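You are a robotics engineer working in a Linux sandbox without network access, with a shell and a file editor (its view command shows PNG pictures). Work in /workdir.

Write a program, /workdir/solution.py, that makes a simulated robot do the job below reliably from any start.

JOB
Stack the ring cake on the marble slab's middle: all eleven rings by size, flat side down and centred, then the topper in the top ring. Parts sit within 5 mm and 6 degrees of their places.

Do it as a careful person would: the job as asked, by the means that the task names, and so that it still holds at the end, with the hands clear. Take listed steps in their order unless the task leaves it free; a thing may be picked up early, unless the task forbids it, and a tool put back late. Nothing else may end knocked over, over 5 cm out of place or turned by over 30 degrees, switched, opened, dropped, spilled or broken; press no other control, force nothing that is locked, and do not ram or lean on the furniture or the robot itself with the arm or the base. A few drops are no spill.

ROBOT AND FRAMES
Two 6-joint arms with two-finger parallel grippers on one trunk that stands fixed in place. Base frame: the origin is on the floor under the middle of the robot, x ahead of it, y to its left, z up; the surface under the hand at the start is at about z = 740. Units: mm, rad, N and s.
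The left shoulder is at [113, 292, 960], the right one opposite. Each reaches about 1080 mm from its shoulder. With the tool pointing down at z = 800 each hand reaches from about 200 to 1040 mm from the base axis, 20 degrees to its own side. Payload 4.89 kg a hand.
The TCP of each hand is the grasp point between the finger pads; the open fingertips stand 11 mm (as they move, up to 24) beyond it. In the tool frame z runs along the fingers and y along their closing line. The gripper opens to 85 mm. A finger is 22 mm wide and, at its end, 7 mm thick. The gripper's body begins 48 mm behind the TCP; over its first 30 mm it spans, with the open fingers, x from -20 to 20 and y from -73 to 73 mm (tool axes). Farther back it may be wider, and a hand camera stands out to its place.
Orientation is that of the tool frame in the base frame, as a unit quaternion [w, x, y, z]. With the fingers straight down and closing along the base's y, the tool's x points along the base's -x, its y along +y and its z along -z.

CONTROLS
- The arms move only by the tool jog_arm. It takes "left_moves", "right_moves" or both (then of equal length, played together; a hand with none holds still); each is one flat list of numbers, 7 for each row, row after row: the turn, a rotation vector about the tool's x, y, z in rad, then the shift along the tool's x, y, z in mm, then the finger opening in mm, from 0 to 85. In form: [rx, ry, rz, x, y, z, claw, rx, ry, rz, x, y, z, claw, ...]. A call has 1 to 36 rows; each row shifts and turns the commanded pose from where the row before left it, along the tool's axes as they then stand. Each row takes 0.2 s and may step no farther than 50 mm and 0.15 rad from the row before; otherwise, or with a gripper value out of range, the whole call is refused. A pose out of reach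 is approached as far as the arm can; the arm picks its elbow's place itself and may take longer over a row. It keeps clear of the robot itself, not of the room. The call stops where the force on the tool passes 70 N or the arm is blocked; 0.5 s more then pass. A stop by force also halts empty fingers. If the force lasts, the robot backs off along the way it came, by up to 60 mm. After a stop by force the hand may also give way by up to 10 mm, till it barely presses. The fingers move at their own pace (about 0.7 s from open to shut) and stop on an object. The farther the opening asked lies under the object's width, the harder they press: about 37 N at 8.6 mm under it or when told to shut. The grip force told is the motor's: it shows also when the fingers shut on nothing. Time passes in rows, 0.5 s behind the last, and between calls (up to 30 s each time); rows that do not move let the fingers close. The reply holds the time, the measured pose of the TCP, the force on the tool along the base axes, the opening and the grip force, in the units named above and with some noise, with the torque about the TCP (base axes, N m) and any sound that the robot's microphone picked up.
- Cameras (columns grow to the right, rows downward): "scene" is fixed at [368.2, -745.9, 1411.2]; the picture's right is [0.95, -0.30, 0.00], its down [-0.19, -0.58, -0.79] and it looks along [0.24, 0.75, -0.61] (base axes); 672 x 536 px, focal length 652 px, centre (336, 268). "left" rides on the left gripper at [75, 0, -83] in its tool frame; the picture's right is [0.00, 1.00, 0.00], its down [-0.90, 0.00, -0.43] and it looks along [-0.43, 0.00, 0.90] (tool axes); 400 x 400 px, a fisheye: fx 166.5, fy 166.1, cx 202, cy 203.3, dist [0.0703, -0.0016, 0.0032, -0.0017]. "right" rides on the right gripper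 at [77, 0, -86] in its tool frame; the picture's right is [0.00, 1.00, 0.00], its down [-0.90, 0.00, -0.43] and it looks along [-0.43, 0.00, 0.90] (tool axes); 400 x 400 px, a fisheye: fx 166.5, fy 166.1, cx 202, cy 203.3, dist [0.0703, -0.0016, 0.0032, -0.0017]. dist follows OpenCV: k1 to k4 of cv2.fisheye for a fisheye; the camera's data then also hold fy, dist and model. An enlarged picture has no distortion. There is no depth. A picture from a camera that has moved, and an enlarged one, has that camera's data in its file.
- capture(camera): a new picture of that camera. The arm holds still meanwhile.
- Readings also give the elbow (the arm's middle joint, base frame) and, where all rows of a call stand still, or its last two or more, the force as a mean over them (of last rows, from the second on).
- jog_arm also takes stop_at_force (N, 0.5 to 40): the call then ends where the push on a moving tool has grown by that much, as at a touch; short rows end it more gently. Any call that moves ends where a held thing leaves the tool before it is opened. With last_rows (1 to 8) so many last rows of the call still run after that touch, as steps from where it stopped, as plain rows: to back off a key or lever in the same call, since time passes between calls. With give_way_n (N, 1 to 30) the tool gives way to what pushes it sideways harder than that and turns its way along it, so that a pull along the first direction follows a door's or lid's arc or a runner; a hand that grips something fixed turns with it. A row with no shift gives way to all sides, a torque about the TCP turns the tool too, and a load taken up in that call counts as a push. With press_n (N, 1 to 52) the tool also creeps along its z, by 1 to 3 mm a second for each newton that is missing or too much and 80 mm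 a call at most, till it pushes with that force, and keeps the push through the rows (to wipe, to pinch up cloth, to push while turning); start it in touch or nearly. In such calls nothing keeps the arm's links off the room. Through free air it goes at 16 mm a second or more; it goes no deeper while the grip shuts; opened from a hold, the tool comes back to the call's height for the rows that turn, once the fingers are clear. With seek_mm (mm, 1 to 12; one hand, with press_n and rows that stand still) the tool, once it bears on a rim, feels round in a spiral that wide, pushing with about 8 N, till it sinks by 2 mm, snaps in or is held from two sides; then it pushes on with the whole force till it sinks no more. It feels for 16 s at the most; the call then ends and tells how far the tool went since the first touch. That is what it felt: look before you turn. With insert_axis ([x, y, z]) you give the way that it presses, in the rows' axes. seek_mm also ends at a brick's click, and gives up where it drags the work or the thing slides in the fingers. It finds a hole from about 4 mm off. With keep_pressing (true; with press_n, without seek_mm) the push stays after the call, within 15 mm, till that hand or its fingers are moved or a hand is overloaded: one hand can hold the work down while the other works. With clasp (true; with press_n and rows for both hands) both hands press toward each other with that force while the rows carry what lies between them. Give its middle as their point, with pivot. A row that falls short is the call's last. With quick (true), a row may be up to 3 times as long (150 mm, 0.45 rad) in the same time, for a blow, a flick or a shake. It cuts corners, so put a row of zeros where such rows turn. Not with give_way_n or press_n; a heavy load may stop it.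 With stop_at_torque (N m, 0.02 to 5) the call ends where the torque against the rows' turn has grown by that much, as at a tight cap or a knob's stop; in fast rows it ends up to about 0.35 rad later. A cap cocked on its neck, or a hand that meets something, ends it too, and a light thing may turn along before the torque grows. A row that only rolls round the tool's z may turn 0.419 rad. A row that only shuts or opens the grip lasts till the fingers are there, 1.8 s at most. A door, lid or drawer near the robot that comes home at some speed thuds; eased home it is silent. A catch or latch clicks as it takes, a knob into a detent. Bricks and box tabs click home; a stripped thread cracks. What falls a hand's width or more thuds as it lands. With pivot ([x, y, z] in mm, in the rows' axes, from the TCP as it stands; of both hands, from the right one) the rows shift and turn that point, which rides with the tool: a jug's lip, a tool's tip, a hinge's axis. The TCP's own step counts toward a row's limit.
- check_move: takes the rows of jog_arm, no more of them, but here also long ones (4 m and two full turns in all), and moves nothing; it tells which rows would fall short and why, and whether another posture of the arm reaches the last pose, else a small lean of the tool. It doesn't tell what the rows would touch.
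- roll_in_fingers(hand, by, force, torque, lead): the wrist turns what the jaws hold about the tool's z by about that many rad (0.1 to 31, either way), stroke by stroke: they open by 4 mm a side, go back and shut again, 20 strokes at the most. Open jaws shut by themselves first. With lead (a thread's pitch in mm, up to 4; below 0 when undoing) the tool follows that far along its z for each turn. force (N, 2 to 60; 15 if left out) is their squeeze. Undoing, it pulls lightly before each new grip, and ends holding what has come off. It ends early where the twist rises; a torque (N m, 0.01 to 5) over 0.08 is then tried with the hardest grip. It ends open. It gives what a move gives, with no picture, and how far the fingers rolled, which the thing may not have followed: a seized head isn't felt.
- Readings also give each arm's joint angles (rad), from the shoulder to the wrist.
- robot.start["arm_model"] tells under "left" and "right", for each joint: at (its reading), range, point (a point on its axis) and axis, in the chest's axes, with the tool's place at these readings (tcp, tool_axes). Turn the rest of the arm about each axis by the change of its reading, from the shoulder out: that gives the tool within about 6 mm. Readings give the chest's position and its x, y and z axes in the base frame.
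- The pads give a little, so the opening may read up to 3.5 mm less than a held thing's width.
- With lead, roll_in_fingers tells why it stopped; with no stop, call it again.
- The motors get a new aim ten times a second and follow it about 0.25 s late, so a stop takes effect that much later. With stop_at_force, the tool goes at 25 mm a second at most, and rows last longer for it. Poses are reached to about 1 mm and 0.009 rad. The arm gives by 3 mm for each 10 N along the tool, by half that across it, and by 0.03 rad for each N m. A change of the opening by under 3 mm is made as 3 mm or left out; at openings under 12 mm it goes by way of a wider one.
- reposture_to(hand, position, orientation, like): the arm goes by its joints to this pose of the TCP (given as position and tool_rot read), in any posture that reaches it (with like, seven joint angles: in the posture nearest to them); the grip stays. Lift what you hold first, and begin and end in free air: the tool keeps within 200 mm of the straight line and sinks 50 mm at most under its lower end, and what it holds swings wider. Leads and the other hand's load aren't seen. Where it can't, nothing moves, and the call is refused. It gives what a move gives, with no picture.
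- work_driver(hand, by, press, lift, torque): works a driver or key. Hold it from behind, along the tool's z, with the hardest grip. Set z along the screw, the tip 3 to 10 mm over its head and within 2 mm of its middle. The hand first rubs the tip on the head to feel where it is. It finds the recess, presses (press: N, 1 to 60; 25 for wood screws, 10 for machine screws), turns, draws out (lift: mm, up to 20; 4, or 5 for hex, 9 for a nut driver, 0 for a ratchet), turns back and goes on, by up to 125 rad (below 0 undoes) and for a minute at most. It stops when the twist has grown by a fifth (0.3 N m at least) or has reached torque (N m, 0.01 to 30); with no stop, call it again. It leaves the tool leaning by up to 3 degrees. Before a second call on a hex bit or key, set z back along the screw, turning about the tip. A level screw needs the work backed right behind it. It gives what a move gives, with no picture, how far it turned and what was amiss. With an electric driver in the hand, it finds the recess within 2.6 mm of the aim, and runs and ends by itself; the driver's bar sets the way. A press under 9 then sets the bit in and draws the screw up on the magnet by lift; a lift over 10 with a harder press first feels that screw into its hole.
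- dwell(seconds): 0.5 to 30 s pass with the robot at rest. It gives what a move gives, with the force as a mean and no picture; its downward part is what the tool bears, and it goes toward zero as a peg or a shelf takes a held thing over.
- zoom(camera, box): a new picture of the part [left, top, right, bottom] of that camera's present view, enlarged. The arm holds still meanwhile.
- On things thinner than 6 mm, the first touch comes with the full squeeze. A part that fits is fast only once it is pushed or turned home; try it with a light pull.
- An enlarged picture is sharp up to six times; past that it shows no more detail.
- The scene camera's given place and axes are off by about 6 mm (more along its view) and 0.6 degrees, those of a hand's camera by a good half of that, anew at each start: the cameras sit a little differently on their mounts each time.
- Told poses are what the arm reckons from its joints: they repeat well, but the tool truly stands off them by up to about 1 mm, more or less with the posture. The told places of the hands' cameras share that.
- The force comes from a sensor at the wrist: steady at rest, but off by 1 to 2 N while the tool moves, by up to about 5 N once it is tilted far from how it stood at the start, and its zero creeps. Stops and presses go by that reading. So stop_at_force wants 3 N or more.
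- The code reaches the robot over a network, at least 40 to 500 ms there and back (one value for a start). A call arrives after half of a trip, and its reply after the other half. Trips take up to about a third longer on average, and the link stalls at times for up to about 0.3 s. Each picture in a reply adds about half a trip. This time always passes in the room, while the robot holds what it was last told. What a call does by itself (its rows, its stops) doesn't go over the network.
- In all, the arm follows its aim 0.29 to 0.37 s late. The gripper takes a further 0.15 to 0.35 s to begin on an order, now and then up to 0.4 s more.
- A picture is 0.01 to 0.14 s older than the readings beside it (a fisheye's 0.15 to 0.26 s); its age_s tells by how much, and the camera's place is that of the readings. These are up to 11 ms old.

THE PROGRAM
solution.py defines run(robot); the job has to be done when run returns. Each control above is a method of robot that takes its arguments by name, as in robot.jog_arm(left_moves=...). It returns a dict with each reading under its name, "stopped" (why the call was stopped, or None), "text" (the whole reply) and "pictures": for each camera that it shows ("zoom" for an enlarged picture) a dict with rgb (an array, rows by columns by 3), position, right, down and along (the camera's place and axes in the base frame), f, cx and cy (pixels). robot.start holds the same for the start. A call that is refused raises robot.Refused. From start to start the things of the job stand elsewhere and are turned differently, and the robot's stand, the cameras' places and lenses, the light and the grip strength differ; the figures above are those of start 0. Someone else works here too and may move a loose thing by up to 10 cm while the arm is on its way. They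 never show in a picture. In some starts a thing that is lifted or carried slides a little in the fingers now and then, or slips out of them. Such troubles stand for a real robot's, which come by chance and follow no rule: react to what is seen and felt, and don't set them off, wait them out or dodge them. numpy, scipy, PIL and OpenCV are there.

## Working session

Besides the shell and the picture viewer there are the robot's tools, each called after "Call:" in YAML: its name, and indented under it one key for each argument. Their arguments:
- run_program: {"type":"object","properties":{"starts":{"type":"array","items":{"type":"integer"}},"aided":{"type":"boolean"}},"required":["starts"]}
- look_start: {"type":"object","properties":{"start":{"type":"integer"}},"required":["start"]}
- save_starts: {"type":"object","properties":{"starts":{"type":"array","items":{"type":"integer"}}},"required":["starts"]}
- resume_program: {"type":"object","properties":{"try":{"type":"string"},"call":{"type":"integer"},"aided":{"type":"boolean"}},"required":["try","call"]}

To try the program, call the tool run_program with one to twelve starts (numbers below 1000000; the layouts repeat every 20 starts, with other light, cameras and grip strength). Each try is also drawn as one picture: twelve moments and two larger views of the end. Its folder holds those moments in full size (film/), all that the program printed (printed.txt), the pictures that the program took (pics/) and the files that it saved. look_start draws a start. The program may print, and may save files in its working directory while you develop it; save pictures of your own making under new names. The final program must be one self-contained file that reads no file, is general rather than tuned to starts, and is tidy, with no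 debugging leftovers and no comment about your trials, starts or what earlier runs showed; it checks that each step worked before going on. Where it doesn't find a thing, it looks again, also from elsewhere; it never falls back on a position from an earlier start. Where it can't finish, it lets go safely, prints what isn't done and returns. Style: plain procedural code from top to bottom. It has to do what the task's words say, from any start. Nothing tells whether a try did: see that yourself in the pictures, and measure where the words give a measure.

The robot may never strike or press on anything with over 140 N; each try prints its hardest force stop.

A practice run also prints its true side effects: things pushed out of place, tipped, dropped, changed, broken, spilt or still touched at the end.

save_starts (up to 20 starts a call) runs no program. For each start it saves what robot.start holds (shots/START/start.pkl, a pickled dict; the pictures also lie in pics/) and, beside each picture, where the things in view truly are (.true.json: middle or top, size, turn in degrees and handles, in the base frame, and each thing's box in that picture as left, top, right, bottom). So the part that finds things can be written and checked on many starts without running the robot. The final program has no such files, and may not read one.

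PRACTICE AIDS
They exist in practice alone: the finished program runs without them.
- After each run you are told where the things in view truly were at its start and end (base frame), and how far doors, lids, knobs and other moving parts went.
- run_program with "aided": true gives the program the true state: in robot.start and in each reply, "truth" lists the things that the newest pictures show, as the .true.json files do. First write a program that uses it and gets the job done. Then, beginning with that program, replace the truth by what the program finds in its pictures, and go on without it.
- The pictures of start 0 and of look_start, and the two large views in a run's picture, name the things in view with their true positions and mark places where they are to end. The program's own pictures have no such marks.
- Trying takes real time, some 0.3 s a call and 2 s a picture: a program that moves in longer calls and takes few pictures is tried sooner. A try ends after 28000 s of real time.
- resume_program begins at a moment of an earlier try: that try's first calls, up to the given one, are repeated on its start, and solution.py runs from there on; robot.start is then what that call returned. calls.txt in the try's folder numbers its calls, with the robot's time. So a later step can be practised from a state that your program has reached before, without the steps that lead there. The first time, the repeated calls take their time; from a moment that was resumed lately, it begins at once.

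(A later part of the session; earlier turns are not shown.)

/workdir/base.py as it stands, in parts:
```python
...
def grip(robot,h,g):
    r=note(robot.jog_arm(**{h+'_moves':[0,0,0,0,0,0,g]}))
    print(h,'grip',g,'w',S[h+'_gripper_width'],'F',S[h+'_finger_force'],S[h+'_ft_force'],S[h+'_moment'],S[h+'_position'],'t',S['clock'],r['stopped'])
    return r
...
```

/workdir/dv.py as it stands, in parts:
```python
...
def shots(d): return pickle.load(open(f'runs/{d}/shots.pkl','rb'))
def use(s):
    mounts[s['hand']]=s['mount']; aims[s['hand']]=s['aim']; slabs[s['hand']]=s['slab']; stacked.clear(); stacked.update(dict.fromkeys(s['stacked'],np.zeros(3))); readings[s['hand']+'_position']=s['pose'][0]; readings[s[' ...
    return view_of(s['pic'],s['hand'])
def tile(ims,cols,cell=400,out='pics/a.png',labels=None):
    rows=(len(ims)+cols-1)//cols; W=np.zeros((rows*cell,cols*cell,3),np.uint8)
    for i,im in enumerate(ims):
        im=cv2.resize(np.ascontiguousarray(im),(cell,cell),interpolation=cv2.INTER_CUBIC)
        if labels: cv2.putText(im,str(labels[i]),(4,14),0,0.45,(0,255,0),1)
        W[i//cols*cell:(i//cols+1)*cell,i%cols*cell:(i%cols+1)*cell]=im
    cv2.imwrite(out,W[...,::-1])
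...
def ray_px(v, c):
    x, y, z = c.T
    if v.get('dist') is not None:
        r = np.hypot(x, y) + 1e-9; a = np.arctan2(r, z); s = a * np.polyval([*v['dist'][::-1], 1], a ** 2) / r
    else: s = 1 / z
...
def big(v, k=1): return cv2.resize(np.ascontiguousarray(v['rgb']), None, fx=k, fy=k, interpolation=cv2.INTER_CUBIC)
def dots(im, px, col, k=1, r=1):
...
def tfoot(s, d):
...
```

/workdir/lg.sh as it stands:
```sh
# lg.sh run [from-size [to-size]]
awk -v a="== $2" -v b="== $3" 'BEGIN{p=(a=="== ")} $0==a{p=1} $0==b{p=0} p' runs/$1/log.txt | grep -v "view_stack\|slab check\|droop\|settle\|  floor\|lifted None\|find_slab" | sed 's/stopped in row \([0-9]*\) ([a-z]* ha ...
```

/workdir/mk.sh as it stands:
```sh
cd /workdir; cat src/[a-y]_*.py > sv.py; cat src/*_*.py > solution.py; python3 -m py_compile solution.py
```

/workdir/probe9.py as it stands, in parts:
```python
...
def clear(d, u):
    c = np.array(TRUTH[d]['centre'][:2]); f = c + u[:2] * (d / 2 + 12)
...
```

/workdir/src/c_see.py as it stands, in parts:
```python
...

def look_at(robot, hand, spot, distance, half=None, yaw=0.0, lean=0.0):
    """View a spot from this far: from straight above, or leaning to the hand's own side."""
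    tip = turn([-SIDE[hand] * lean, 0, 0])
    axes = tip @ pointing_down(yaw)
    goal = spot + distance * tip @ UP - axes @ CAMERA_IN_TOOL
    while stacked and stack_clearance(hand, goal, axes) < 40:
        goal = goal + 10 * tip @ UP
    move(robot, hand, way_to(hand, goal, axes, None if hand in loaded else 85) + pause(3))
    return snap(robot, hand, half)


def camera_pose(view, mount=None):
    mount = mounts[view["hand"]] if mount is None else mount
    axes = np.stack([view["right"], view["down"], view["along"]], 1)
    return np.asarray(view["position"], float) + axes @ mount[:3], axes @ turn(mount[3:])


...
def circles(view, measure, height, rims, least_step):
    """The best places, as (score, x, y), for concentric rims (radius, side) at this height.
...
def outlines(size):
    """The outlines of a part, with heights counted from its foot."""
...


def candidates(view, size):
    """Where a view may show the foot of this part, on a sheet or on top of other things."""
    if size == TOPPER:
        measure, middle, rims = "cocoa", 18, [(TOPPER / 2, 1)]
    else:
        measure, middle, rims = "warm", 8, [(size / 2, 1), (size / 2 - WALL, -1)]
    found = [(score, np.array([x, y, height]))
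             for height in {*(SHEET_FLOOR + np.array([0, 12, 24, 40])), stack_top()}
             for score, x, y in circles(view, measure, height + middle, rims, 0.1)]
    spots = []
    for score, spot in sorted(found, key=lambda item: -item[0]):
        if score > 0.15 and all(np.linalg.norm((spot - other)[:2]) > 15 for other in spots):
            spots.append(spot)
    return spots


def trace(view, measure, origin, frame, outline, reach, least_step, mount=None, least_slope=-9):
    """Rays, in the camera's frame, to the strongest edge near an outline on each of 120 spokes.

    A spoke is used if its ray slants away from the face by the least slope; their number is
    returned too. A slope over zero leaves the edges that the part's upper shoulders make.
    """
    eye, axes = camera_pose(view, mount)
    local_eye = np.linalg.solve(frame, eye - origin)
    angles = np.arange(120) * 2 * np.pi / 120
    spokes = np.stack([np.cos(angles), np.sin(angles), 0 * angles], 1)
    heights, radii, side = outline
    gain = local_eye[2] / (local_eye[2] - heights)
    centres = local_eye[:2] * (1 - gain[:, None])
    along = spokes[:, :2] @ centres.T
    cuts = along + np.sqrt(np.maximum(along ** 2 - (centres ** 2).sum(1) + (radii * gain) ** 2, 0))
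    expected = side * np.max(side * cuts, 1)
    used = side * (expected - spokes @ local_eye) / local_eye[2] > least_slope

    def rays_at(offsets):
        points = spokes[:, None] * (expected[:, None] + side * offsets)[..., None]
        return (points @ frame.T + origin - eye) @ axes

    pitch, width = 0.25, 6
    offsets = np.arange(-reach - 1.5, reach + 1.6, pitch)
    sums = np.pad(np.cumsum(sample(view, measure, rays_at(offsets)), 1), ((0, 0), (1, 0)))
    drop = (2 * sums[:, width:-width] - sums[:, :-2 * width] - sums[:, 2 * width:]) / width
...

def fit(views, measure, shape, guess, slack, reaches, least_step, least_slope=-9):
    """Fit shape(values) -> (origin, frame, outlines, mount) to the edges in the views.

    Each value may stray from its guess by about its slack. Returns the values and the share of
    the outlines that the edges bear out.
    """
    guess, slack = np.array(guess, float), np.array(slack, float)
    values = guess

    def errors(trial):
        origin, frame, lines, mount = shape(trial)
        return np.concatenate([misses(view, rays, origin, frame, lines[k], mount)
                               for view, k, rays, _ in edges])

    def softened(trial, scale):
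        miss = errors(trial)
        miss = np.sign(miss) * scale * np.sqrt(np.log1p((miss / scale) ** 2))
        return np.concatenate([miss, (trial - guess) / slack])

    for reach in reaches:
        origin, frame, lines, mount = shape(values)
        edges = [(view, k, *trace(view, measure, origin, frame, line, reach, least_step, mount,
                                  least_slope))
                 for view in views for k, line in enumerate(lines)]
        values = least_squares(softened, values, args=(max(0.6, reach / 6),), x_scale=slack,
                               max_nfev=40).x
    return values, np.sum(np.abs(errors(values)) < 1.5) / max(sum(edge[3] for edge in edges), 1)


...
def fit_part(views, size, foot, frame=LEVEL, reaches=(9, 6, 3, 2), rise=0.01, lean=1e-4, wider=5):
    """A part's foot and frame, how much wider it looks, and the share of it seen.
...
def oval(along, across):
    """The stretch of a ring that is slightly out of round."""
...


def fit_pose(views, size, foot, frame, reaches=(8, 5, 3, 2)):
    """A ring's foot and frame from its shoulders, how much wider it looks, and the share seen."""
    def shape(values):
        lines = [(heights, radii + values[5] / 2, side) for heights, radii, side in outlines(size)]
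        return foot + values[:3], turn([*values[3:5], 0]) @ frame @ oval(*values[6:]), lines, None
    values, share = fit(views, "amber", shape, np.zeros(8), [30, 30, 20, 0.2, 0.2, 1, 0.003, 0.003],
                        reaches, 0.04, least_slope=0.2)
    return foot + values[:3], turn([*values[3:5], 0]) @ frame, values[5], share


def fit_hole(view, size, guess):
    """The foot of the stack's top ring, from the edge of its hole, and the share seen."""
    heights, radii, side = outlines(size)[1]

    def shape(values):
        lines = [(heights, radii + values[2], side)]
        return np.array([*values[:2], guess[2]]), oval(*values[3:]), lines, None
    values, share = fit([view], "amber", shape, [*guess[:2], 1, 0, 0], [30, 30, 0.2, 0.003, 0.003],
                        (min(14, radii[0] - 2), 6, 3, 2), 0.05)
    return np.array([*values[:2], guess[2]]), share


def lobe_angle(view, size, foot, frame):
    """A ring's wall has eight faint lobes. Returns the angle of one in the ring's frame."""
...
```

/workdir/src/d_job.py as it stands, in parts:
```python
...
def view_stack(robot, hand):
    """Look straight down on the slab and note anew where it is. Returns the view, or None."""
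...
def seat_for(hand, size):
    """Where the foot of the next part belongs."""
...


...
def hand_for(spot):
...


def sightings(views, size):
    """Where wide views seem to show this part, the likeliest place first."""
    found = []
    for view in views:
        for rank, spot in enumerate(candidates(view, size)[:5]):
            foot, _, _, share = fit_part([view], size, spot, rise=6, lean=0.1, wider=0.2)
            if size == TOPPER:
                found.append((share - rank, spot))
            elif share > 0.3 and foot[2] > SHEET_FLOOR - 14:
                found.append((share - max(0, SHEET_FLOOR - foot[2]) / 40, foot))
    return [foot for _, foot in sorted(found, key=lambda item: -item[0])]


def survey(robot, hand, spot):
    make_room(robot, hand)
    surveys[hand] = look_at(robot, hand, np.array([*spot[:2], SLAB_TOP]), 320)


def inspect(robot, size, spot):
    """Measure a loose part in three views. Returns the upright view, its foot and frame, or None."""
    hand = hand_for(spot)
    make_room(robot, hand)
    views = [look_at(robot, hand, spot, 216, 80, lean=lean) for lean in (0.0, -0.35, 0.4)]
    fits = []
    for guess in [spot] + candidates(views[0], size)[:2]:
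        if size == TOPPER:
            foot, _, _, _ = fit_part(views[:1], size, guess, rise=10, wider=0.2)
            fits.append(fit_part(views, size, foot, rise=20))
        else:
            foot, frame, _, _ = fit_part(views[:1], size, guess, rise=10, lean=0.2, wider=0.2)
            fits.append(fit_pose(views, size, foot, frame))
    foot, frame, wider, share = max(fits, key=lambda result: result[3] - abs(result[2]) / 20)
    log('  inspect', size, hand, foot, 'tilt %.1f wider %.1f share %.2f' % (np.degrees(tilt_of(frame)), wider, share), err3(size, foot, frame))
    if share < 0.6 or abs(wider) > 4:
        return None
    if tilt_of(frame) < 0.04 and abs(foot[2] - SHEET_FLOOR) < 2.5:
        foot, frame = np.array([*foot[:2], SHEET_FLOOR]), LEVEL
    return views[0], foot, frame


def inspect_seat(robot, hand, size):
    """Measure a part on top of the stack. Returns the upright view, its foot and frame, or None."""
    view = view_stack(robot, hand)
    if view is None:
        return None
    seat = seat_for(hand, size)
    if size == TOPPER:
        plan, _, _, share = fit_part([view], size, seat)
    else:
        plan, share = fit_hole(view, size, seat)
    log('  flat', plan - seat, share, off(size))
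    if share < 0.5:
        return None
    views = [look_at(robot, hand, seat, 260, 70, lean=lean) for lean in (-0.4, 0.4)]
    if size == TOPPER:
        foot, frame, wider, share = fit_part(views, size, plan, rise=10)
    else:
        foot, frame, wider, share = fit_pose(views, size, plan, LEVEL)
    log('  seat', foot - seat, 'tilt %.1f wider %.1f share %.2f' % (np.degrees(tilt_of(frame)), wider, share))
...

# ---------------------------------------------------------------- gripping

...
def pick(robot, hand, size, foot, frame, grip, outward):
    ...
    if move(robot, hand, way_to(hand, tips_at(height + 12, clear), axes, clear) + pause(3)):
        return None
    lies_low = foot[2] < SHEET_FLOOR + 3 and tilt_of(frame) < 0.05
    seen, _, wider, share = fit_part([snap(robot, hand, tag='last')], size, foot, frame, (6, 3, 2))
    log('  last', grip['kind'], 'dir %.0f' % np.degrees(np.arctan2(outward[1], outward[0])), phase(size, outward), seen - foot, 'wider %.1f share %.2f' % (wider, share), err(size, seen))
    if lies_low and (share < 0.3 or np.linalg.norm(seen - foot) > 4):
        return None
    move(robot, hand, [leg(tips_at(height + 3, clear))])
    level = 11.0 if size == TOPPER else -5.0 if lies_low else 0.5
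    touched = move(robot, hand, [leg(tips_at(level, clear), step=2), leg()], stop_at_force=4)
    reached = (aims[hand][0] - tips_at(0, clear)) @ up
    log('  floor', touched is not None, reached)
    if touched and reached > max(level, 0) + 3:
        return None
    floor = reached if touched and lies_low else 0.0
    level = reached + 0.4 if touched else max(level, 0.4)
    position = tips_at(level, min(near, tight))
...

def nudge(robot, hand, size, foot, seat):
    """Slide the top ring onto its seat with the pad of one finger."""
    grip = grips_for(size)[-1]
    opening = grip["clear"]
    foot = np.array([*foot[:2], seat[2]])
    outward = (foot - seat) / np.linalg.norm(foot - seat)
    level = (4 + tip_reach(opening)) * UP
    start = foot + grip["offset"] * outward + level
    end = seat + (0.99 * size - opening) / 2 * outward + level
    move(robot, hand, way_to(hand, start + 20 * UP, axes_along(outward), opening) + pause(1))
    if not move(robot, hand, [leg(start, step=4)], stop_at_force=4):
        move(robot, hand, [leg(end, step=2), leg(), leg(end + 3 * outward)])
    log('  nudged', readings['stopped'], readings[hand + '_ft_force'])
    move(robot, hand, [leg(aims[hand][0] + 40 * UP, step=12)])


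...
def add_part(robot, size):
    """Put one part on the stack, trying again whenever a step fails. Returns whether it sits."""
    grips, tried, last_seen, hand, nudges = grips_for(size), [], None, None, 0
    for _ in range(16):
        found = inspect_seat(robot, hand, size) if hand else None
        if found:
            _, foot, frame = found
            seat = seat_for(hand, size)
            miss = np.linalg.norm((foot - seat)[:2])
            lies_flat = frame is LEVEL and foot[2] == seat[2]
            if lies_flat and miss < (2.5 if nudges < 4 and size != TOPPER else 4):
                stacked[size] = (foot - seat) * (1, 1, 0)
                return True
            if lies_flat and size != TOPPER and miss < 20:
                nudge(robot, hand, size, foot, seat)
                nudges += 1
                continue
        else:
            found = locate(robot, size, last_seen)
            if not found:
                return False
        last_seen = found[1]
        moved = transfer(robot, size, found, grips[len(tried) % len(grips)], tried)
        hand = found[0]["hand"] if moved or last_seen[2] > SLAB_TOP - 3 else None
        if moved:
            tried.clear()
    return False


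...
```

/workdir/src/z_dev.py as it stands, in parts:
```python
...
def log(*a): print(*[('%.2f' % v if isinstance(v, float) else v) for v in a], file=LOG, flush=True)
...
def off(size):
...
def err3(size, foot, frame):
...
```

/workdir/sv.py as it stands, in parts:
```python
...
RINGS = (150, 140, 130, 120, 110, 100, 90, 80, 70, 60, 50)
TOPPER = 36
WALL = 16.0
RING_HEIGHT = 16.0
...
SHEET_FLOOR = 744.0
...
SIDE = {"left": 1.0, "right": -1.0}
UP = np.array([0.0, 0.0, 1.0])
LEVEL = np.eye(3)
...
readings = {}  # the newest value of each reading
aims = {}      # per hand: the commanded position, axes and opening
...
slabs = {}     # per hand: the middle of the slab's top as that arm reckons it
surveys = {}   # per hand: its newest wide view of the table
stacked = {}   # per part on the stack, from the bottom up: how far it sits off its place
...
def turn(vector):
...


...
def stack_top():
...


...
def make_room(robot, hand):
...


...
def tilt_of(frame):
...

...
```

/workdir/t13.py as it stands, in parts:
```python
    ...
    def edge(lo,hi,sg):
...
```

```bash
cd /workdir; cat > t23.py <<'E'
from dv import *
S=shots('037_start6')
i=[i for i,s in enumerate(S) if s['tag'].endswith('inspect_seat') and len(s['stacked'])==1][0]
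ims=[]; d=140; f=tfoot(S[i],d); vs=[use(S[k]) for k in (i,i+1)]
foot,frame,w,sh=fit_pose(vs,d,f,LEVEL); print(foot-f,np.degrees(tilt_of(frame)),w,sh)
for v in vs:
    im=big(v)
    for line in outlines(d):
        rays,n=trace(v,'amber',f,LEVEL,line,8,0.04,None,0.2); dots(im,ray_px(v,rays),(0,0,255))
    ims.append(im)
tile(ims,2,600)
E
python3 t23.py
```

```text
[ 2.1 -1.4 -1. ] 6.931317887336983 0.7758182214974805 0.7851851851851852
```

View /workdir/pics/a.png

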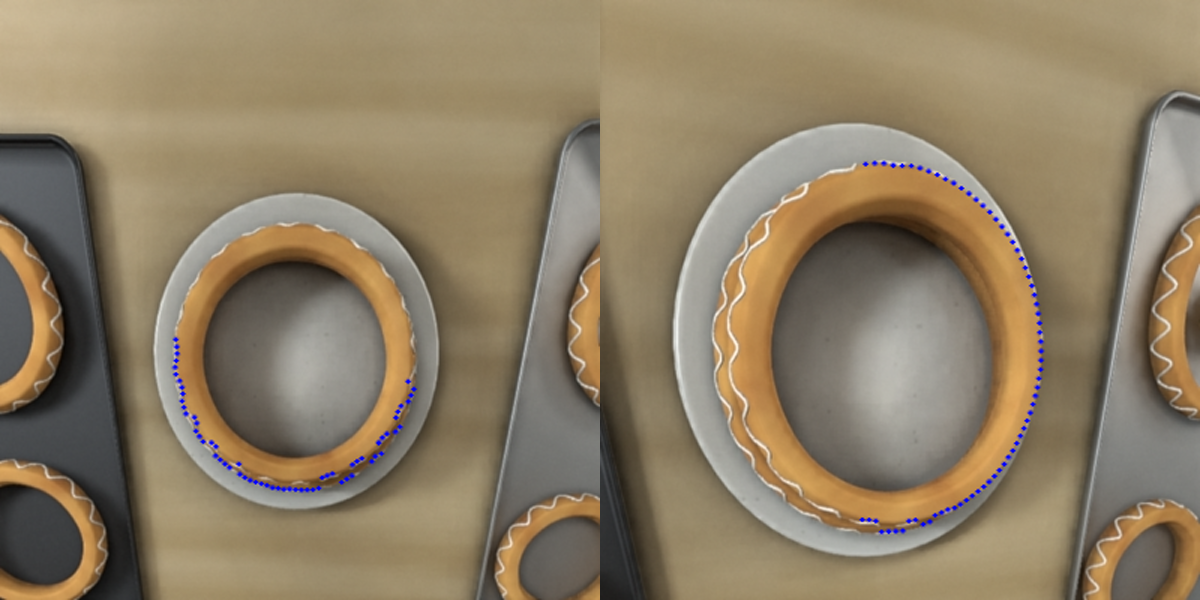

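```bash
cd /workdir; cat > t24.py <<'E'
from dv import *
for run in ['037_start2','037_start5','037_start6']:
  S=shots(run); bad=0; n=0
  for i,s in enumerate(S):
    if s['tag'].endswith('inspect_seat') or s['tag'].endswith('/inspect'):
      a=np.degrees(np.arcsin(s['pose'][1][1,2])); n+=1
      if min(abs(abs(a)-k) for k in (0,20,22.9))>1 or s['tag'].endswith('seat') and abs(a)<10:
        bad+=1
        if bad<5: print(run,i,s['tag'],s['hand'],'lean %.1f'%a,s['pose'][0],s['aim'][0])
  print(run,n,bad)
E
python3 t24.py; grep -n -i "short\|reach\|block" runs/037_start6/calls.txt | head; ls runs/037_start6/pics | head -5; sed -n 50,60p runs/037_start6/calls.txt
```

```text
037_start2 256 look_at/inspect_seat left lean 17.4 [ 674.3  -80.1 1079.4] [ 674.3  -80.1 1079.4]
037_start2 201 1
037_start5 12 look_at/inspect left lean -21.3 [819.6 371.3 869.5] [819.6 371.3 869.5]
037_start5 173 1
037_start6 12 look_at/inspect left lean -18.8 [920.8 376.9 866. ] [920.8 376.9 866. ]
037_start6 17 look_at/inspect_seat left lean 1.2 [819.8 -35.2 958.2] [819.8 -35.2 958.2]
037_start6 26 look_at/inspect_seat right lean 0.1 [ 824.7  -24.8 1045.7] [ 824.7  -24.8 1045.7]
037_start6 31 look_at/inspect right lean -14.0 [826.8   3.6 898.4] [826.8   3.6 898.4]
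037_start6 79 17
000_left.json
000_left.png
000_right.json
000_right.png
000_scene.json
50 112.1 s jog_arm
51 112.4 s zoom
52 117.3 s jog_arm
53 117.7 s capture
54 119.0 s jog_arm
55 122.1 s jog_arm
56 126.8 s jog_arm
57 127.1 s capture
58 132.5 s jog_arm
59 132.9 s capture
60 136.2 s jog_arm
```

```bash
cd /workdir; python3 - <<'E'
p='src/c_see.py'; s=open(p).read()
s=s.replace('''def look_at(robot, hand, spot, distance, half=None, yaw=0.0, lean=0.0):
    """View a spot from this far: from straight above, or leaning to the hand's own side."""
    tip = turn([-SIDE[hand] * lean, 0, 0])
''','''def look_at(robot, hand, spot, distance, half=None, yaw=0.0, aside=0.0, back=0.0):
    """View a spot from this far above, leaning to the hand's own side or back to the robot."""
    tip = turn([-SIDE[hand] * aside, -back, 0])
''')
s=s.replace('''def camera_pose''','''def look_aslant(robot, hand, spot, distance):
    return [look_at(robot, hand, spot, distance, 80, aside=0.5),
            look_at(robot, hand, spot, distance, 80, aside=-0.1, back=0.5)]


def camera_pose''',1)
s=s.replace("[view], \"amber\", shape, [*guess[:2], 1, 0, 0], [30, 30, 0.2, 0.003, 0.003],","[view], \"amber\", shape, [*guess[:2], 1, 0, 0], [30, 30, 2, 0.003, 0.003],")
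s=s.replace('''    """The foot of the stack's top ring, from the edge of its hole, and the share seen."""''','''    """The foot of the stack's top ring from its hole, how much wider that looks, and the share seen."""''')
s=s.replace("    return np.array([*values[:2], guess[2]]), share\n\n\ndef lobe","    return np.array([*values[:2], guess[2]]), 2 * (values[2] - 1), share\n\n\ndef lobe")
a=s.index('def fit_pose'); b=s.index('def fit_hole')
s=s[:a]+'''def fit_pose(views, size, foot, frame, freedom=1.0):
    """A ring's foot and frame from its shoulders, how much wider it looks, and the share seen."""
    def shape(values):
        lines = [(heights, radii + values[5] / 2, side) for heights, radii, side in outlines(size)]
        return foot + values[:3], turn([*values[3:5], 0]) @ frame @ oval(*values[6:]), lines, None
    slack = [*(freedom * np.array([30, 30, 20, 0.2, 0.2, 5])), 0.003, 0.003]
    values, share = fit(views, "amber", shape, np.zeros(8), slack,
                        (8, 5, 3, 2) if freedom == 1 else (3, 2), 0.04, shoulders=True)
    return foot + values[:3], turn([*values[3:5], 0]) @ frame, values[5], share


'''+s[b:]
s=s.replace('''mount=None, least_slope=-9):
    """Rays, in the camera's frame, to the strongest edge near an outline on each of 120 spokes.

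    A spoke is used if its ray slants away from the face by the least slope; their number is
    returned too. A slope over zero leaves the edges that the part's upper shoulders make.
    """''','''mount=None, shoulders=False):
    """Rays, in the camera's frame, to the strongest edge near an outline on each of 120 spokes.

    With shoulders, only those spokes are used on which the ray slants away from the face, so
    that neither the icing nor a ring below makes the edge. Their number is returned too.
    """''')
s=s.replace("    used = side * (expected - spokes @ local_eye) / local_eye[2] > least_slope\n","""    slant = side * (expected - spokes @ local_eye) / local_eye[2]
    used = slant > (-np.inf if not shoulders else 0.3 if side > 0 else 0.07)
""")
s=s.replace("reaches, least_step, least_slope=-9):","reaches, least_step, shoulders=False):").replace("                                  least_slope))","                                  shoulders))")
open(p,'w').write(s)

p='src/d_job.py'; s=open(p).read()
a=s.index('def sightings'); b=s.index('def survey')
s=s[:a]+'''def is_stack_top(view, foot):
    """Whether the view shows the stack's top ring in the direction of this foot."""
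    eye, top = camera_pose(view)[0], slabs[view["hand"]] + RING_HEIGHT * (len(stacked) - 0.5) * UP
    sight = foot + RING_HEIGHT / 2 * UP - eye
    return bool(stacked) and np.linalg.norm(eye + sight * (top[2] - eye[2]) / sight[2] - top) < 10


def sightings(views, size):
    """The feet and frames in which the views seem to show this part, the likeliest first."""
    found = []
    for view in views:
        for rank, spot in enumerate(candidates(view, size)[:6]):
            if size == TOPPER:
                found.append((-rank, spot, LEVEL))
                continue
            foot, frame, _, share = fit_part([view], size, spot, rise=6, lean=0.1, wider=0.2)
            if share > 0.3 and foot[2] > SHEET_FLOOR - 14 and not is_stack_top(view, foot):
                found.append((share - abs(foot[2] - SHEET_FLOOR) / 150, foot, frame))
    poses = []
    for _, foot, frame in sorted(found, key=lambda item: -item[0]):
        if all(np.linalg.norm((foot - other)[:2]) > 15 for other, _ in poses):
            poses.append((foot, frame))
    return poses


'''+s[b:]
a=s.index('def inspect('); b=s.index('# ---------------------------------------------------------------- gripping')
s=s[:a]+'''def inspect(robot, size, spot):
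    """Measure a loose part in three views. Returns the upright view, its foot and frame, or None."""
    hand = hand_for(spot)
    make_room(robot, hand)
    for _ in range(2):
        view = look_at(robot, hand, spot, 216, 80)
        poses = sightings([view], size)
        if not poses:
            log('  inspect: nothing at', spot)
            return None
        aimed, spot = spot, poses[0][0]
        if np.linalg.norm((spot - aimed)[:2]) < 20:
            break
    views = [view] + look_aslant(robot, hand, spot, 216)
    if size == TOPPER:
        fits = [fit_part(views, size, foot, rise=20) for foot, _ in poses[:2]]
    else:
        fits = [fit_pose(views, size, foot, frame) for foot, frame in poses[:2]]
    foot, frame, wider, share = max(fits, key=lambda result: result[3] - abs(result[2]) / 20)
    log('  inspect', size, hand, foot, 'tilt %.1f wider %.1f share %.2f' % (np.degrees(tilt_of(frame)), wider, share), err3(size, foot, frame))
    if share < 0.6 or abs(wider) > 4.5:
        return None
    if tilt_of(frame) * size / 2 < 2.5 and abs(foot[2] - SHEET_FLOOR) < 2.5:
        foot, frame = np.array([*foot[:2], SHEET_FLOOR]), LEVEL
    return view, foot, frame


def inspect_seat(robot, hand, size):
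    """Measure a part on top of the stack. Returns the upright view, its foot and frame, or None."""
    view = view_stack(robot, hand)
    if view is None:
        return None
    seat = seat_for(hand, size)
    if size == TOPPER:
        plan, _, wider, share = fit_part([view], size, seat)
    else:
        plan, wider, share = fit_hole(view, size, seat)
    log('  flat', plan - seat, 'wider %.1f share %.2f' % (wider, share), off(size))
    if share < 0.5 or wider > 3 and size != TOPPER:
        return None
    views = look_aslant(robot, hand, seat, 240)
    if size == TOPPER:
        foot, frame, wider, share = fit_part(views, size, plan, rise=10)
        lies_flat = abs(foot[2] - seat[2]) < 5
    else:
        foot, frame, wider, share = fit_pose(views, size, plan, LEVEL)
        level_share = fit_pose(views, size, plan, LEVEL, freedom=0.005)[3]
        log('  level share', level_share)
        lies_flat = (level_share > share - 0.15
                     or tilt_of(frame) * size / 2 < 3.5 and abs(foot[2] - seat[2]) < 4)
    log('  seat', foot - seat, 'tilt %.1f wider %.1f share %.2f' % (np.degrees(tilt_of(frame)), wider, share))
    if share < 0.6:
        return None
    if lies_flat:
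        return view, np.array([*plan[:2], seat[2]]), LEVEL
    return (view, foot, frame) if abs(wider) < 4.5 else None


def locate(robot, size, last_seen):
    """Find a loose part: where it was seen last, then by looking around anew."""
    if last_seen is None:
        last_seen = next((foot for foot, _ in sightings(surveys.values(), size)), None)
    found = None if last_seen is None else inspect(robot, size, last_seen)
    if found:
        return found
    hands = sorted(SIDE, key=lambda hand: last_seen is not None and hand != hand_for(last_seen))
    for ahead, aside in ((0, 170), (40, 300), (-150, 150), (120, 100), (100, 420)):
        for hand in hands:
            survey(robot, hand, slabs[hand][:2] + (ahead, SIDE[hand] * aside))
            for foot, _ in sightings([surveys[hand]], size)[:2]:
                found = inspect(robot, size, foot)
                if found:
                    return found
    return None


'''+s[b:]
s=s.replace("level = 11.0 if size == TOPPER else -5.0 if lies_low else 0.5","level = 11.0 if size == TOPPER else -5.0 if lies_low else 0.5 if grip[\"kind\"] == \"spread\" else 2.5")
s=s.replace("def nudge(robot, hand, size, foot, seat):","def nudge(robot, hand, size, foot, seat, give):").replace("end = seat + (0.99 * size - opening) / 2 * outward + level","end = seat + ((size - opening) / 2 - give) * outward + level")
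s=s.replace('''    """Slide the top ring onto its seat with the pad of one finger."""''','''    """Slide the top ring onto its seat with the pad of one finger, which sinks in by give."""''')
s=s.replace('''                nudge(robot, hand, size, foot, seat)
''','''                if nudges:
                    give += np.clip((foot - seat) @ pushed, -2, 2)
                pushed = (foot - seat) / miss
                nudge(robot, hand, size, foot, seat, give)
''').replace("    for _ in range(16):\n        found = inspect_seat","    give = 0.025 * size\n    for _ in range(16):\n        found = inspect_seat")
open(p,'w').write(s)
E
cat >> src/z_dev.py <<'E'
_move = move
def move(robot, hand, legs, **options):
    st = _move(robot, hand, legs, **options)
    if st and 'as much as was asked' not in st and 'left the tool' not in st:
        import inspect as I
        log('  MOVE FAILED in', I.stack()[1].function, st[:150], aims[hand][0], readings['text'][:300].replace('\n', ' '))
    return st
E
sh mk.sh; cat > t25.py <<'E'
from dv import *
import sys,time
sv.log=lambda *a:None
for run in sys.argv[1:]:
  S=shots(run); o=[]; last=None
  V={}
  for i,s in enumerate(S):
    if s['tag'].endswith('survey') and len(V)<2: V[s['hand']]=s
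  T=V['left']['truth']; vs=[use(s) for s in V.values()]
  for n,d in enumerate(RINGS+(TOPPER,)):
    stacked.clear(); stacked.update(dict.fromkeys(RINGS[:n],np.zeros(3)))
    p=sightings(vs,d); k=[j for j,(f,_) in enumerate(p) if np.linalg.norm(f[:2]-T[d]['centre'][:2])<15 and abs(f[2]-744)<12]
    o.append('%d:%s'%(d,k[0] if k else '-'))
  print(run,*o)
E
python3 t25.py 037_start2 037_start5 037_start6 033_start3 033_start4
```

```text
037_start2 150:0 140:0 130:0 120:0 110:0 100:0 90:0 80:0 70:0 60:0 50:- 36:0
037_start5 150:0 140:0 130:0 120:0 110:0 100:0 90:0 80:0 70:0 60:0 50:0 36:-
037_start6 150:0 140:0 130:0 120:0 110:0 100:0 90:0 80:0 70:0 60:0 50:- 36:-
033_start3 150:0 140:0 130:0 120:0 110:0 100:0 90:0 80:0 70:0 60:0 50:0 36:0
033_start4 150:0 140:1 130:0 120:1 110:0 100:0 90:0 80:0 70:0 60:0 50:0 36:-
```

```bash
cd /workdir; cat > t26.py <<'E'
from dv import *
for run,d in (('037_start2',50),('037_start6',50),('037_start5',36),('033_start4',140)):
  S=shots(run); V={}
  for i,s in enumerate(S):
    if s['tag'].endswith('survey') and len(V)<2: V[s['hand']]=s
  T=V['left']['truth']; vs=[use(s) for s in V.values()]
  stacked.update(dict.fromkeys([r for r in RINGS if r>d],np.zeros(3)))
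  print(run,d,T[d]['centre'])
  for v in vs:
    for spot in candidates(v,d)[:6]:
      foot,frame,_,share=fit_part([v],d,spot,rise=6,lean=0.1,wider=0.2)
      if share>0.45 or np.linalg.norm(foot[:2]-T[d]['centre'][:2])<25: print('   ',spot,foot,'%.0f %.2f'%(np.degrees(tilt_of(frame)),share))
E
python3 t26.py
```

```text
037_start2 50 [619.0, 188.0, 752.0]
    [ 731.9 -366.5  784. ] [ 723.  -362.7  816. ] 3 0.83
    [ 625.4 -365.   918. ] [ 625.2 -362.3  923.8] 12 0.85
    [ 698.9 -273.5  918. ] [ 684.5 -286.3  951.2] 5 0.90
    [619.3 188.1 744. ] [617.7 183.7 727.6] 1 0.82
    [701.8 218.1 918. ] [693.7 223.  938. ] 5 0.94
    [728.8 318.6 784. ] [712.6 302.4 842.6] 4 0.70
037_start6 50 [718.0, 213.0, 752.0]
    [ 840.4 -364.2  784. ] [ 834.9 -359.6  815.8] 3 0.94
    [ 751.9 -352.2  918. ] [ 752.6 -356.4  920.2] 2 0.88
    [ 823.9 -268.2  918. ] [ 816.  -278.2  947.3] 4 0.87
    [717.2 214.  744. ] [712.4 210.1 728.3] 3 0.81
    [738.2 319.  918. ] [729.5 328.8 898.4] 5 0.94
    [759.2  44.5 918. ] [764.8  77.2 949. ] 15 0.54
    [840.2 323.5 784. ] [829.5 317.2 846.8] 5 0.71
037_start5 36 [560.0, -318.0, 765.0]
    [ 566.8 -315.8  768. ] [ 566.  -315.7  769.1] 2 0.43
    [ 629.8 -270.8  934. ] [ 629.5 -271.4  935.5] 2 0.64
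033_start4 140 [698.0, -271.0, 752.0]
    [ 695.6 -265.7  744. ] [ 698.3 -270.2  751. ] 3 0.62
    [690.7 433.3 768. ] [691.1 433.1 772. ] 1 0.90
    [579.7 311.8 744. ] [575.4 302.7 719.8] 4 0.94
```

```bash
cd /workdir; python3 - <<'E'
p='src/c_see.py'; s=open(p).read()
a=s.index('def candidates'); b=s.index('def trace')
s=s[:a]+'''def candidates(view, size, heights):
    """The best (score, foot) of this part in a view, if it lies at one of these heights."""
    if size == TOPPER:
        measure, middle, rims = "cocoa", 18, [(TOPPER / 2, 1)]
    else:
        measure, middle, rims = "warm", 8, [(size / 2, 1), (size / 2 - WALL, -1)]
    found = [(score, np.array([x, y, height])) for height in heights
             for score, x, y in circles(view, measure, height + middle, rims, 0.1) if score > 0.15]
    return best_apart(found)[:4]


def best_apart(items):
    """Items (score, place, ...) by falling score, without those close to a better one."""
    kept = []
    for item in sorted(items, key=lambda item: -item[0]):
        if all(np.linalg.norm((item[1] - other[1])[:2]) > 15 for other in kept):
            kept.append(item)
    return kept


'''+s[b:]
open(p,'w').write(s)
p='src/d_job.py'; s=open(p).read()
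a=s.index('def sightings'); b=s.index('def survey')
s=s[:a]+'''def sightings(views, size):
    """The feet and frames in which the views seem to show this part, the likeliest first."""
    found, raised = [], [*(SHEET_FLOOR + np.array([12, 24, 40])), stack_top()]
    for view in views:
        for score, spot in candidates(view, size, [SHEET_FLOOR]) + candidates(view, size, raised):
            doubt = min(spot[2] - SHEET_FLOOR, 30) / 150
            if size == TOPPER:
                found.append((score - doubt, spot, LEVEL))
                continue
            foot, frame, wider, share = fit_part([view], size, spot, lean=0.1)
            if share > 0.3 and abs(wider) < 7 and not is_stack_top(view, foot):
                found.append((share - abs(wider) / 20 - doubt, foot, frame))
    return [item[1:] for item in best_apart(found)]


'''+s[b:]
open(p,'w').write(s)
E
sh mk.sh; python3 t25.py 037_start2 037_start5 037_start6 033_start3 033_start4 033_start5
```

```text
037_start2 150:0 140:0 130:0 120:0 110:0 100:0 90:0 80:0 70:1 60:0 50:0 36:0
037_start5 150:0 140:0 130:0 120:0 110:0 100:0 90:0 80:0 70:- 60:0 50:0 36:0
037_start6 150:0 140:0 130:0 120:0 110:0 100:0 90:0 80:0 70:0 60:0 50:0 36:0
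033_start3 150:0 140:0 130:0 120:0 110:0 100:0 90:0 80:0 70:0 60:0 50:0 36:0
033_start4 150:0 140:1 130:0 120:1 110:0 100:0 90:1 80:0 70:0 60:- 50:0 36:0
033_start5 150:0 140:0 130:0 120:0 110:0 100:0 90:0 80:0 70:1 60:0 50:0 36:0
```

```bash
cd /workdir; python3 - <<'E'
p='src/d_job.py'; s=open(p).read()
s=s.replace('''def sightings(views, size):
    """The feet and frames in which the views seem to show this part, the likeliest first."""
    found, raised = [], [*(SHEET_FLOOR + np.array([12, 24, 40])), stack_top()]
''','''def sightings(views, size, may_lie_high=True):
    """The feet and frames in which the views seem to show this part, the likeliest first."""
    found = []
    raised = [*(SHEET_FLOOR + np.array([12, 24, 40])), stack_top()] if may_lie_high else []
''').replace("for foot, _ in sightings(surveys.values(), size)), None)","for foot, _ in sightings(surveys.values(), size, False)), None)")
open(p,'w').write(s)
E
sh mk.sh; sed -i 's/p=sightings(vs,d)/p=sightings(vs,d,False)/' t25.py; python3 t25.py 037_start2 037_start5 037_start6 033_start3 033_start4 033_start5
cat > t26.py <<'E'
from dv import *
for run,d in (('037_start5',70),('033_start4',60),('033_start4',140)):
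  S=shots(run); V={}
  for i,s in enumerate(S):
    if s['tag'].endswith('survey') and len(V)<2: V[s['hand']]=s
  T=V['left']['truth']; vs=[use(s) for s in V.values()]
  print(run,d,T[d]['centre'])
  for v in vs:
    for sc,spot in candidates(v,d,[744.]):
      for lean in (1e-4,0.1):
        foot,frame,w,share=fit_part([v],d,spot,lean=lean)
        if share>0.45 or np.linalg.norm(foot[:2]-T[d]['centre'][:2])<25: print('   %.2f'%sc,spot,foot,'%.0f w%.1f %.2f'%(np.degrees(tilt_of(frame)),w,share))
E
python3 t26.py
```

```text
037_start2 150:0 140:0 130:0 120:0 110:0 100:0 90:0 80:0 70:0 60:0 50:0 36:0
037_start5 150:0 140:0 130:0 120:0 110:0 100:0 90:0 80:0 70:0 60:0 50:0 36:0
037_start6 150:0 140:0 130:0 120:0 110:0 100:0 90:0 80:0 70:0 60:0 50:0 36:0
033_start3 150:0 140:0 130:0 120:0 110:0 100:0 90:0 80:0 70:0 60:0 50:0 36:0
033_start4 150:0 140:0 130:0 120:0 110:0 100:0 90:0 80:0 70:0 60:0 50:0 36:0
033_start5 150:0 140:0 130:0 120:0 110:0 100:0 90:0 80:0 70:0 60:0 50:0 36:0
037_start5 70 [746.0, 325.0, 752.0]
   0.35 [ 602.8 -399.8  744. ] [ 607.7 -404.2  744. ] 0 w20.9 0.79
   0.35 [ 602.8 -399.8  744. ] [ 607.7 -404.1  744. ] 0 w20.9 0.79
   0.33 [ 742.3 -374.3  744. ] [ 744.3 -376.   744. ] 0 w-9.9 0.72
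   0.33 [ 742.3 -374.3  744. ] [ 744.4 -376.1  744. ] 2 w-10.0 0.72
   0.70 [747.6 324.  744. ] [746.1 324.6 744. ] 0 w0.8 0.71
   0.70 [747.6 324.  744. ] [745.8 324.7 744. ] 6 w1.7 0.74
   0.51 [597.6 351.  744. ] [598.9 356.2 744. ] 0 w9.7 0.76
   0.51 [597.6 351.  744. ] [599.  355.8 744. ] 8 w10.1 0.77
033_start4 60 [698.0, -271.0, 752.0]
   0.53 [ 692.6 -267.2  744. ] [ 700.1 -271.5  744. ] 0 w1.2 0.66
   0.53 [ 692.6 -267.2  744. ] [ 699.8 -271.6  744. ] 5 w1.6 0.65
   0.51 [698.2 442.3 744. ] [700.9 438.6 744. ] 0 w9.8 0.91
   0.51 [698.2 442.3 744. ] [700.8 438.7 744. ] 3 w9.8 0.92
033_start4 140 [698.0, -271.0, 752.0]
   0.58 [ 695.6 -265.7  744. ] [ 700.8 -271.7  744. ] 0 w2.2 0.59
   0.58 [ 695.6 -265.7  744. ] [ 700.5 -271.6  744. ] 3 w2.6 0.62
   0.50 [698.2 434.8 744. ] [700.6 439.  744. ] 0 w11.3 0.88
   0.50 [698.2 434.8 744. ] [700.6 438.9 744. ] 0 w11.3 0.88
   0.34 [579.7 311.8 744. ] [575.8 307.4 744. ] 0 w-8.9 0.97
   0.34 [579.7 311.8 744. ] [576.1 307.1 744. ] 4 w-8.5 0.95
   0.19 [741.7 271.3 744. ] [725.  287.5 744. ] 0 w-39.6 0.84
   0.19 [741.7 271.3 744. ] [724.9 287.6 744. ] 2 w-38.9 0.81
```

```bash
cd /workdir; cat >> src/z_dev.py <<'E'
OFF = dict(p=0.0)
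def INJECT(size):
    if size == TOPPER or RNG.random() >= OFF['p']: return np.zeros(3)
    a, r = RNG.uniform(0, 6.3), RNG.uniform(3, 8); log('  INJECTED offset', r * np.array([np.cos(a), np.sin(a)]))
    return r * np.array([np.cos(a), np.sin(a), 0])
_run2 = run
def run(robot):
    global RNG
    RNG = np.random.default_rng(int(abs(sum(robot.start['left_position']) * 10)))
    _run2(robot)
E
sh mk.sh; echo "OFF['p'] = 0.6" >> solution.py
cat > sm.sh <<'E'
for r in runs/$1_*; do r=${r#runs/}; printf "$r "; sh lg.sh $r | awk '/^==/{printf " %s:", $2} /inspect/{printf "i"} /^ last/{printf "P"} /PUT BACK/{printf "b"} /LOST/{printf "L"} /LEFT/{printf "l"} /nudged/{printf "n"} /^ seat/{printf "s"} /^ flat/{printf "f"} /^ over/{printf "o"} /INJECTED drop/{printf "*"} /INJECTED off/{printf "+"} /MOVE FAILED/{printf "!"} /GAVE/{printf " GAVEUP"}' | sed 's/iPofs\( \|$\)/.\1/g'; echo; done
E
```

```text
(no output)
```

Call:
run_program:
  starts: [6,7,8]
  aided: true

```text
start 6: the program ran to its end; ended at 983 s after 453 calls; force stops 0; side effects: none; picture: runs/038_start6/film.png
truly, at the start (base frame, mm): marble cake slab middle [751.0, -24.0, 749.0], turned -80.0 degrees; cake ring middle [845.0, 339.0, 752.0], turned 88.0 degrees; cake ring middle [848.0, -371.0, 752.0], turned 130.0 degrees; cake ring middle [718.0, 213.0, 752.0], turned 168.0 degrees; cake ring middle [718.0, -231.0, 752.0], turned -150.0 degrees; cake ring middle [864.0, -221.0, 752.0], turned -110.0 degrees; cake ring middle [883.0, 178.0, 752.0], turned -24.0 degrees; cake ring middle [713.0, -405.0, 752.0], turned -30.0 degrees; cake ring middle [677.0, 380.0, 752.0], turned -59.0 degrees; cake ring middle [845.0, 339.0, 752.0], turned 48.0 degrees; cake ring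 middle [848.0, -371.0, 752.0], turned 90.0 degrees; cake ring middle [718.0, 213.0, 752.0], turned 128.0 degrees; chocolate topper middle [663.0, -321.0, 765.0], turned 90.0 degrees; grey baking sheet middle [786.0, 281.0, 744.0], turned -92.0 degrees; black baking sheet middle [788.0, -305.0, 744.0], turned -90.0 degrees
truly, at the end (base frame, mm): marble cake slab middle [751.0, -24.0, 749.0], turned -80.0 degrees; cake ring middle [751.0, -23.0, 766.0], turned 88.0 degrees; cake ring middle [754.0, -23.0, 782.0], turned 129.0 degrees; cake ring middle [747.0, -22.0, 798.0], turned 168.0 degrees; cake ring middle [752.0, -21.0, 814.0], turned -150.0 degrees; cake ring middle [753.0, -24.0, 830.0], turned -108.0 degrees; cake ring middle [751.0, -21.0, 846.0], turned -23.0 degrees; cake ring middle [751.0, -25.0, 862.0], turned -29.0 degrees; cake ring middle [752.0, -23.0, 878.0], turned -59.0 degrees; cake ring middle [752.0, -23.0, 894.0], turned 49.0 degrees; cake ring middle [751.0, -23.0, 910.0], turned 90.0 degrees; cake ring middle [750.0, -23.0, 926.0], turned 128.0 degrees; chocolate topper middle [751.0, -23.0, 943.0], turned 91.0 degrees; grey baking sheet middle [786.0, 281.0, 744.0], turned -92.0 degrees

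start 7: the program ran to its end; ended at 1008 s after 527 calls; force stops 0; side effects: none; picture: runs/038_start7/film.png
truly, at the start (base frame, mm): marble cake slab middle [546.0, -78.0, 749.0], turned -83.0 degrees; cake ring middle [695.0, 290.0, 752.0], turned 91.0 degrees; cake ring middle [698.0, -421.0, 752.0], turned 130.0 degrees; cake ring middle [574.0, 157.0, 752.0], turned 171.0 degrees; cake ring middle [568.0, -281.0, 752.0], turned -150.0 degrees; cake ring middle [714.0, -271.0, 752.0], turned -110.0 degrees; cake ring middle [723.0, 140.0, 752.0], turned -69.0 degrees; cake ring middle [563.0, -455.0, 752.0], turned -30.0 degrees; cake ring middle [549.0, 316.0, 752.0], turned 11.0 degrees; cake ring middle [695.0, 290.0, 752.0], turned 51.0 degrees; cake ring middle [698.0, -421.0, 752.0], turned 90.0 degrees; cake ring middle [574.0, 157.0, 752.0], turned 131.0 degrees; chocolate topper middle [513.0, -371.0, 765.0], turned 90.0 degrees; grey baking sheet middle [639.0, 228.0, 744.0], turned -89.0 degrees; black baking sheet middle [638.0, -355.0, 744.0], turned -90.0 degrees; ring cake leaflet middle [918.0, -148.0, 873.0], turned -91.0 degrees
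truly, at the end (base frame, mm): marble cake slab middle [546.0, -78.0, 749.0], turned -83.0 degrees; cake ring middle [544.0, -78.0, 766.0], turned 92.0 degrees; cake ring middle [545.0, -75.0, 782.0], turned 131.0 degrees; cake ring middle [548.0, -79.0, 798.0], turned 171.0 degrees; cake ring middle [548.0, -77.0, 814.0], turned -149.0 degrees; cake ring middle [546.0, -78.0, 830.0], turned -110.0 degrees; cake ring middle [547.0, -78.0, 846.0], turned -70.0 degrees; cake ring middle [548.0, -76.0, 862.0], turned -29.0 degrees; cake ring middle [546.0, -78.0, 878.0], turned 11.0 degrees; cake ring middle [546.0, -79.0, 894.0], turned 51.0 degrees; cake ring middle [546.0, -78.0, 910.0], turned 89.0 degrees; cake ring middle [546.0, -78.0, 926.0], turned 132.0 degrees; chocolate topper middle [546.0, -78.0, 943.0], turned 90.0 degrees; black baking sheet middle [638.0, -355.0, 744.0], turned -90.0 degrees; grey baking sheet middle [639.0, 228.0, 744.0], turned -89.0 degrees

start 8: the program ran to its end; ended at 812 s after 394 calls; force stops 0; side effects: none; picture: runs/038_start8/film.png
truly, at the start (base frame, mm): marble cake slab middle [583.0, -69.0, 749.0], turned 172.0 degrees; cake ring middle [739.0, 286.0, 752.0], turned 94.0 degrees; cake ring middle [747.0, -428.0, 752.0], turned 128.0 degrees; cake ring middle [625.0, 148.0, 752.0], turned 174.0 degrees; cake ring middle [621.0, -284.0, 752.0], turned -152.0 degrees; cake ring middle [767.0, -279.0, 752.0], turned -112.0 degrees; cake ring middle [774.0, 139.0, 752.0], turned -66.0 degrees; cake ring middle [611.0, -458.0, 752.0], turned -32.0 degrees; cake ring middle [581.0, 298.0, 752.0], turned 156.0 degrees; cake ring middle [739.0, 286.0, 752.0], turned 54.0 degrees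; cake ring middle [747.0, -428.0, 752.0], turned 88.0 degrees; cake ring middle [625.0, 148.0, 752.0], turned 134.0 degrees; chocolate topper middle [563.0, -373.0, 765.0], turned 88.0 degrees; grey baking sheet middle [686.0, 222.0, 744.0], turned -86.0 degrees; black baking sheet middle [689.0, -360.0, 744.0], turned -92.0 degrees
truly, at the end (base frame, mm): marble cake slab middle [583.0, -69.0, 749.0], turned 172.0 degrees; cake ring middle [583.0, -70.0, 766.0], turned 94.0 degrees; cake ring middle [583.0, -67.0, 782.0], turned 129.0 degrees; cake ring middle [581.0, -71.0, 798.0], turned 174.0 degrees; cake ring middle [583.0, -70.0, 814.0], turned -151.0 degrees; cake ring middle [584.0, -71.0, 830.0], turned -111.0 degrees; cake ring middle [582.0, -70.0, 846.0], turned -65.0 degrees; cake ring middle [583.0, -71.0, 862.0], turned -24.0 degrees; cake ring middle [582.0, -68.0, 878.0], turned 156.0 degrees; cake ring middle [582.0, -69.0, 894.0], turned 53.0 degrees; cake ring middle [582.0, -69.0, 910.0], turned 88.0 degrees; cake ring middle [582.0, -70.0, 926.0], turned 133.0 degrees; chocolate topper middle [583.0, -70.0, 943.0], turned 89.0 degrees; black baking sheet middle [689.0, -360.0, 744.0], turned -92.0 degrees; grey baking sheet middle [686.0, 222.0, 744.0], turned -86.0 degrees
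```

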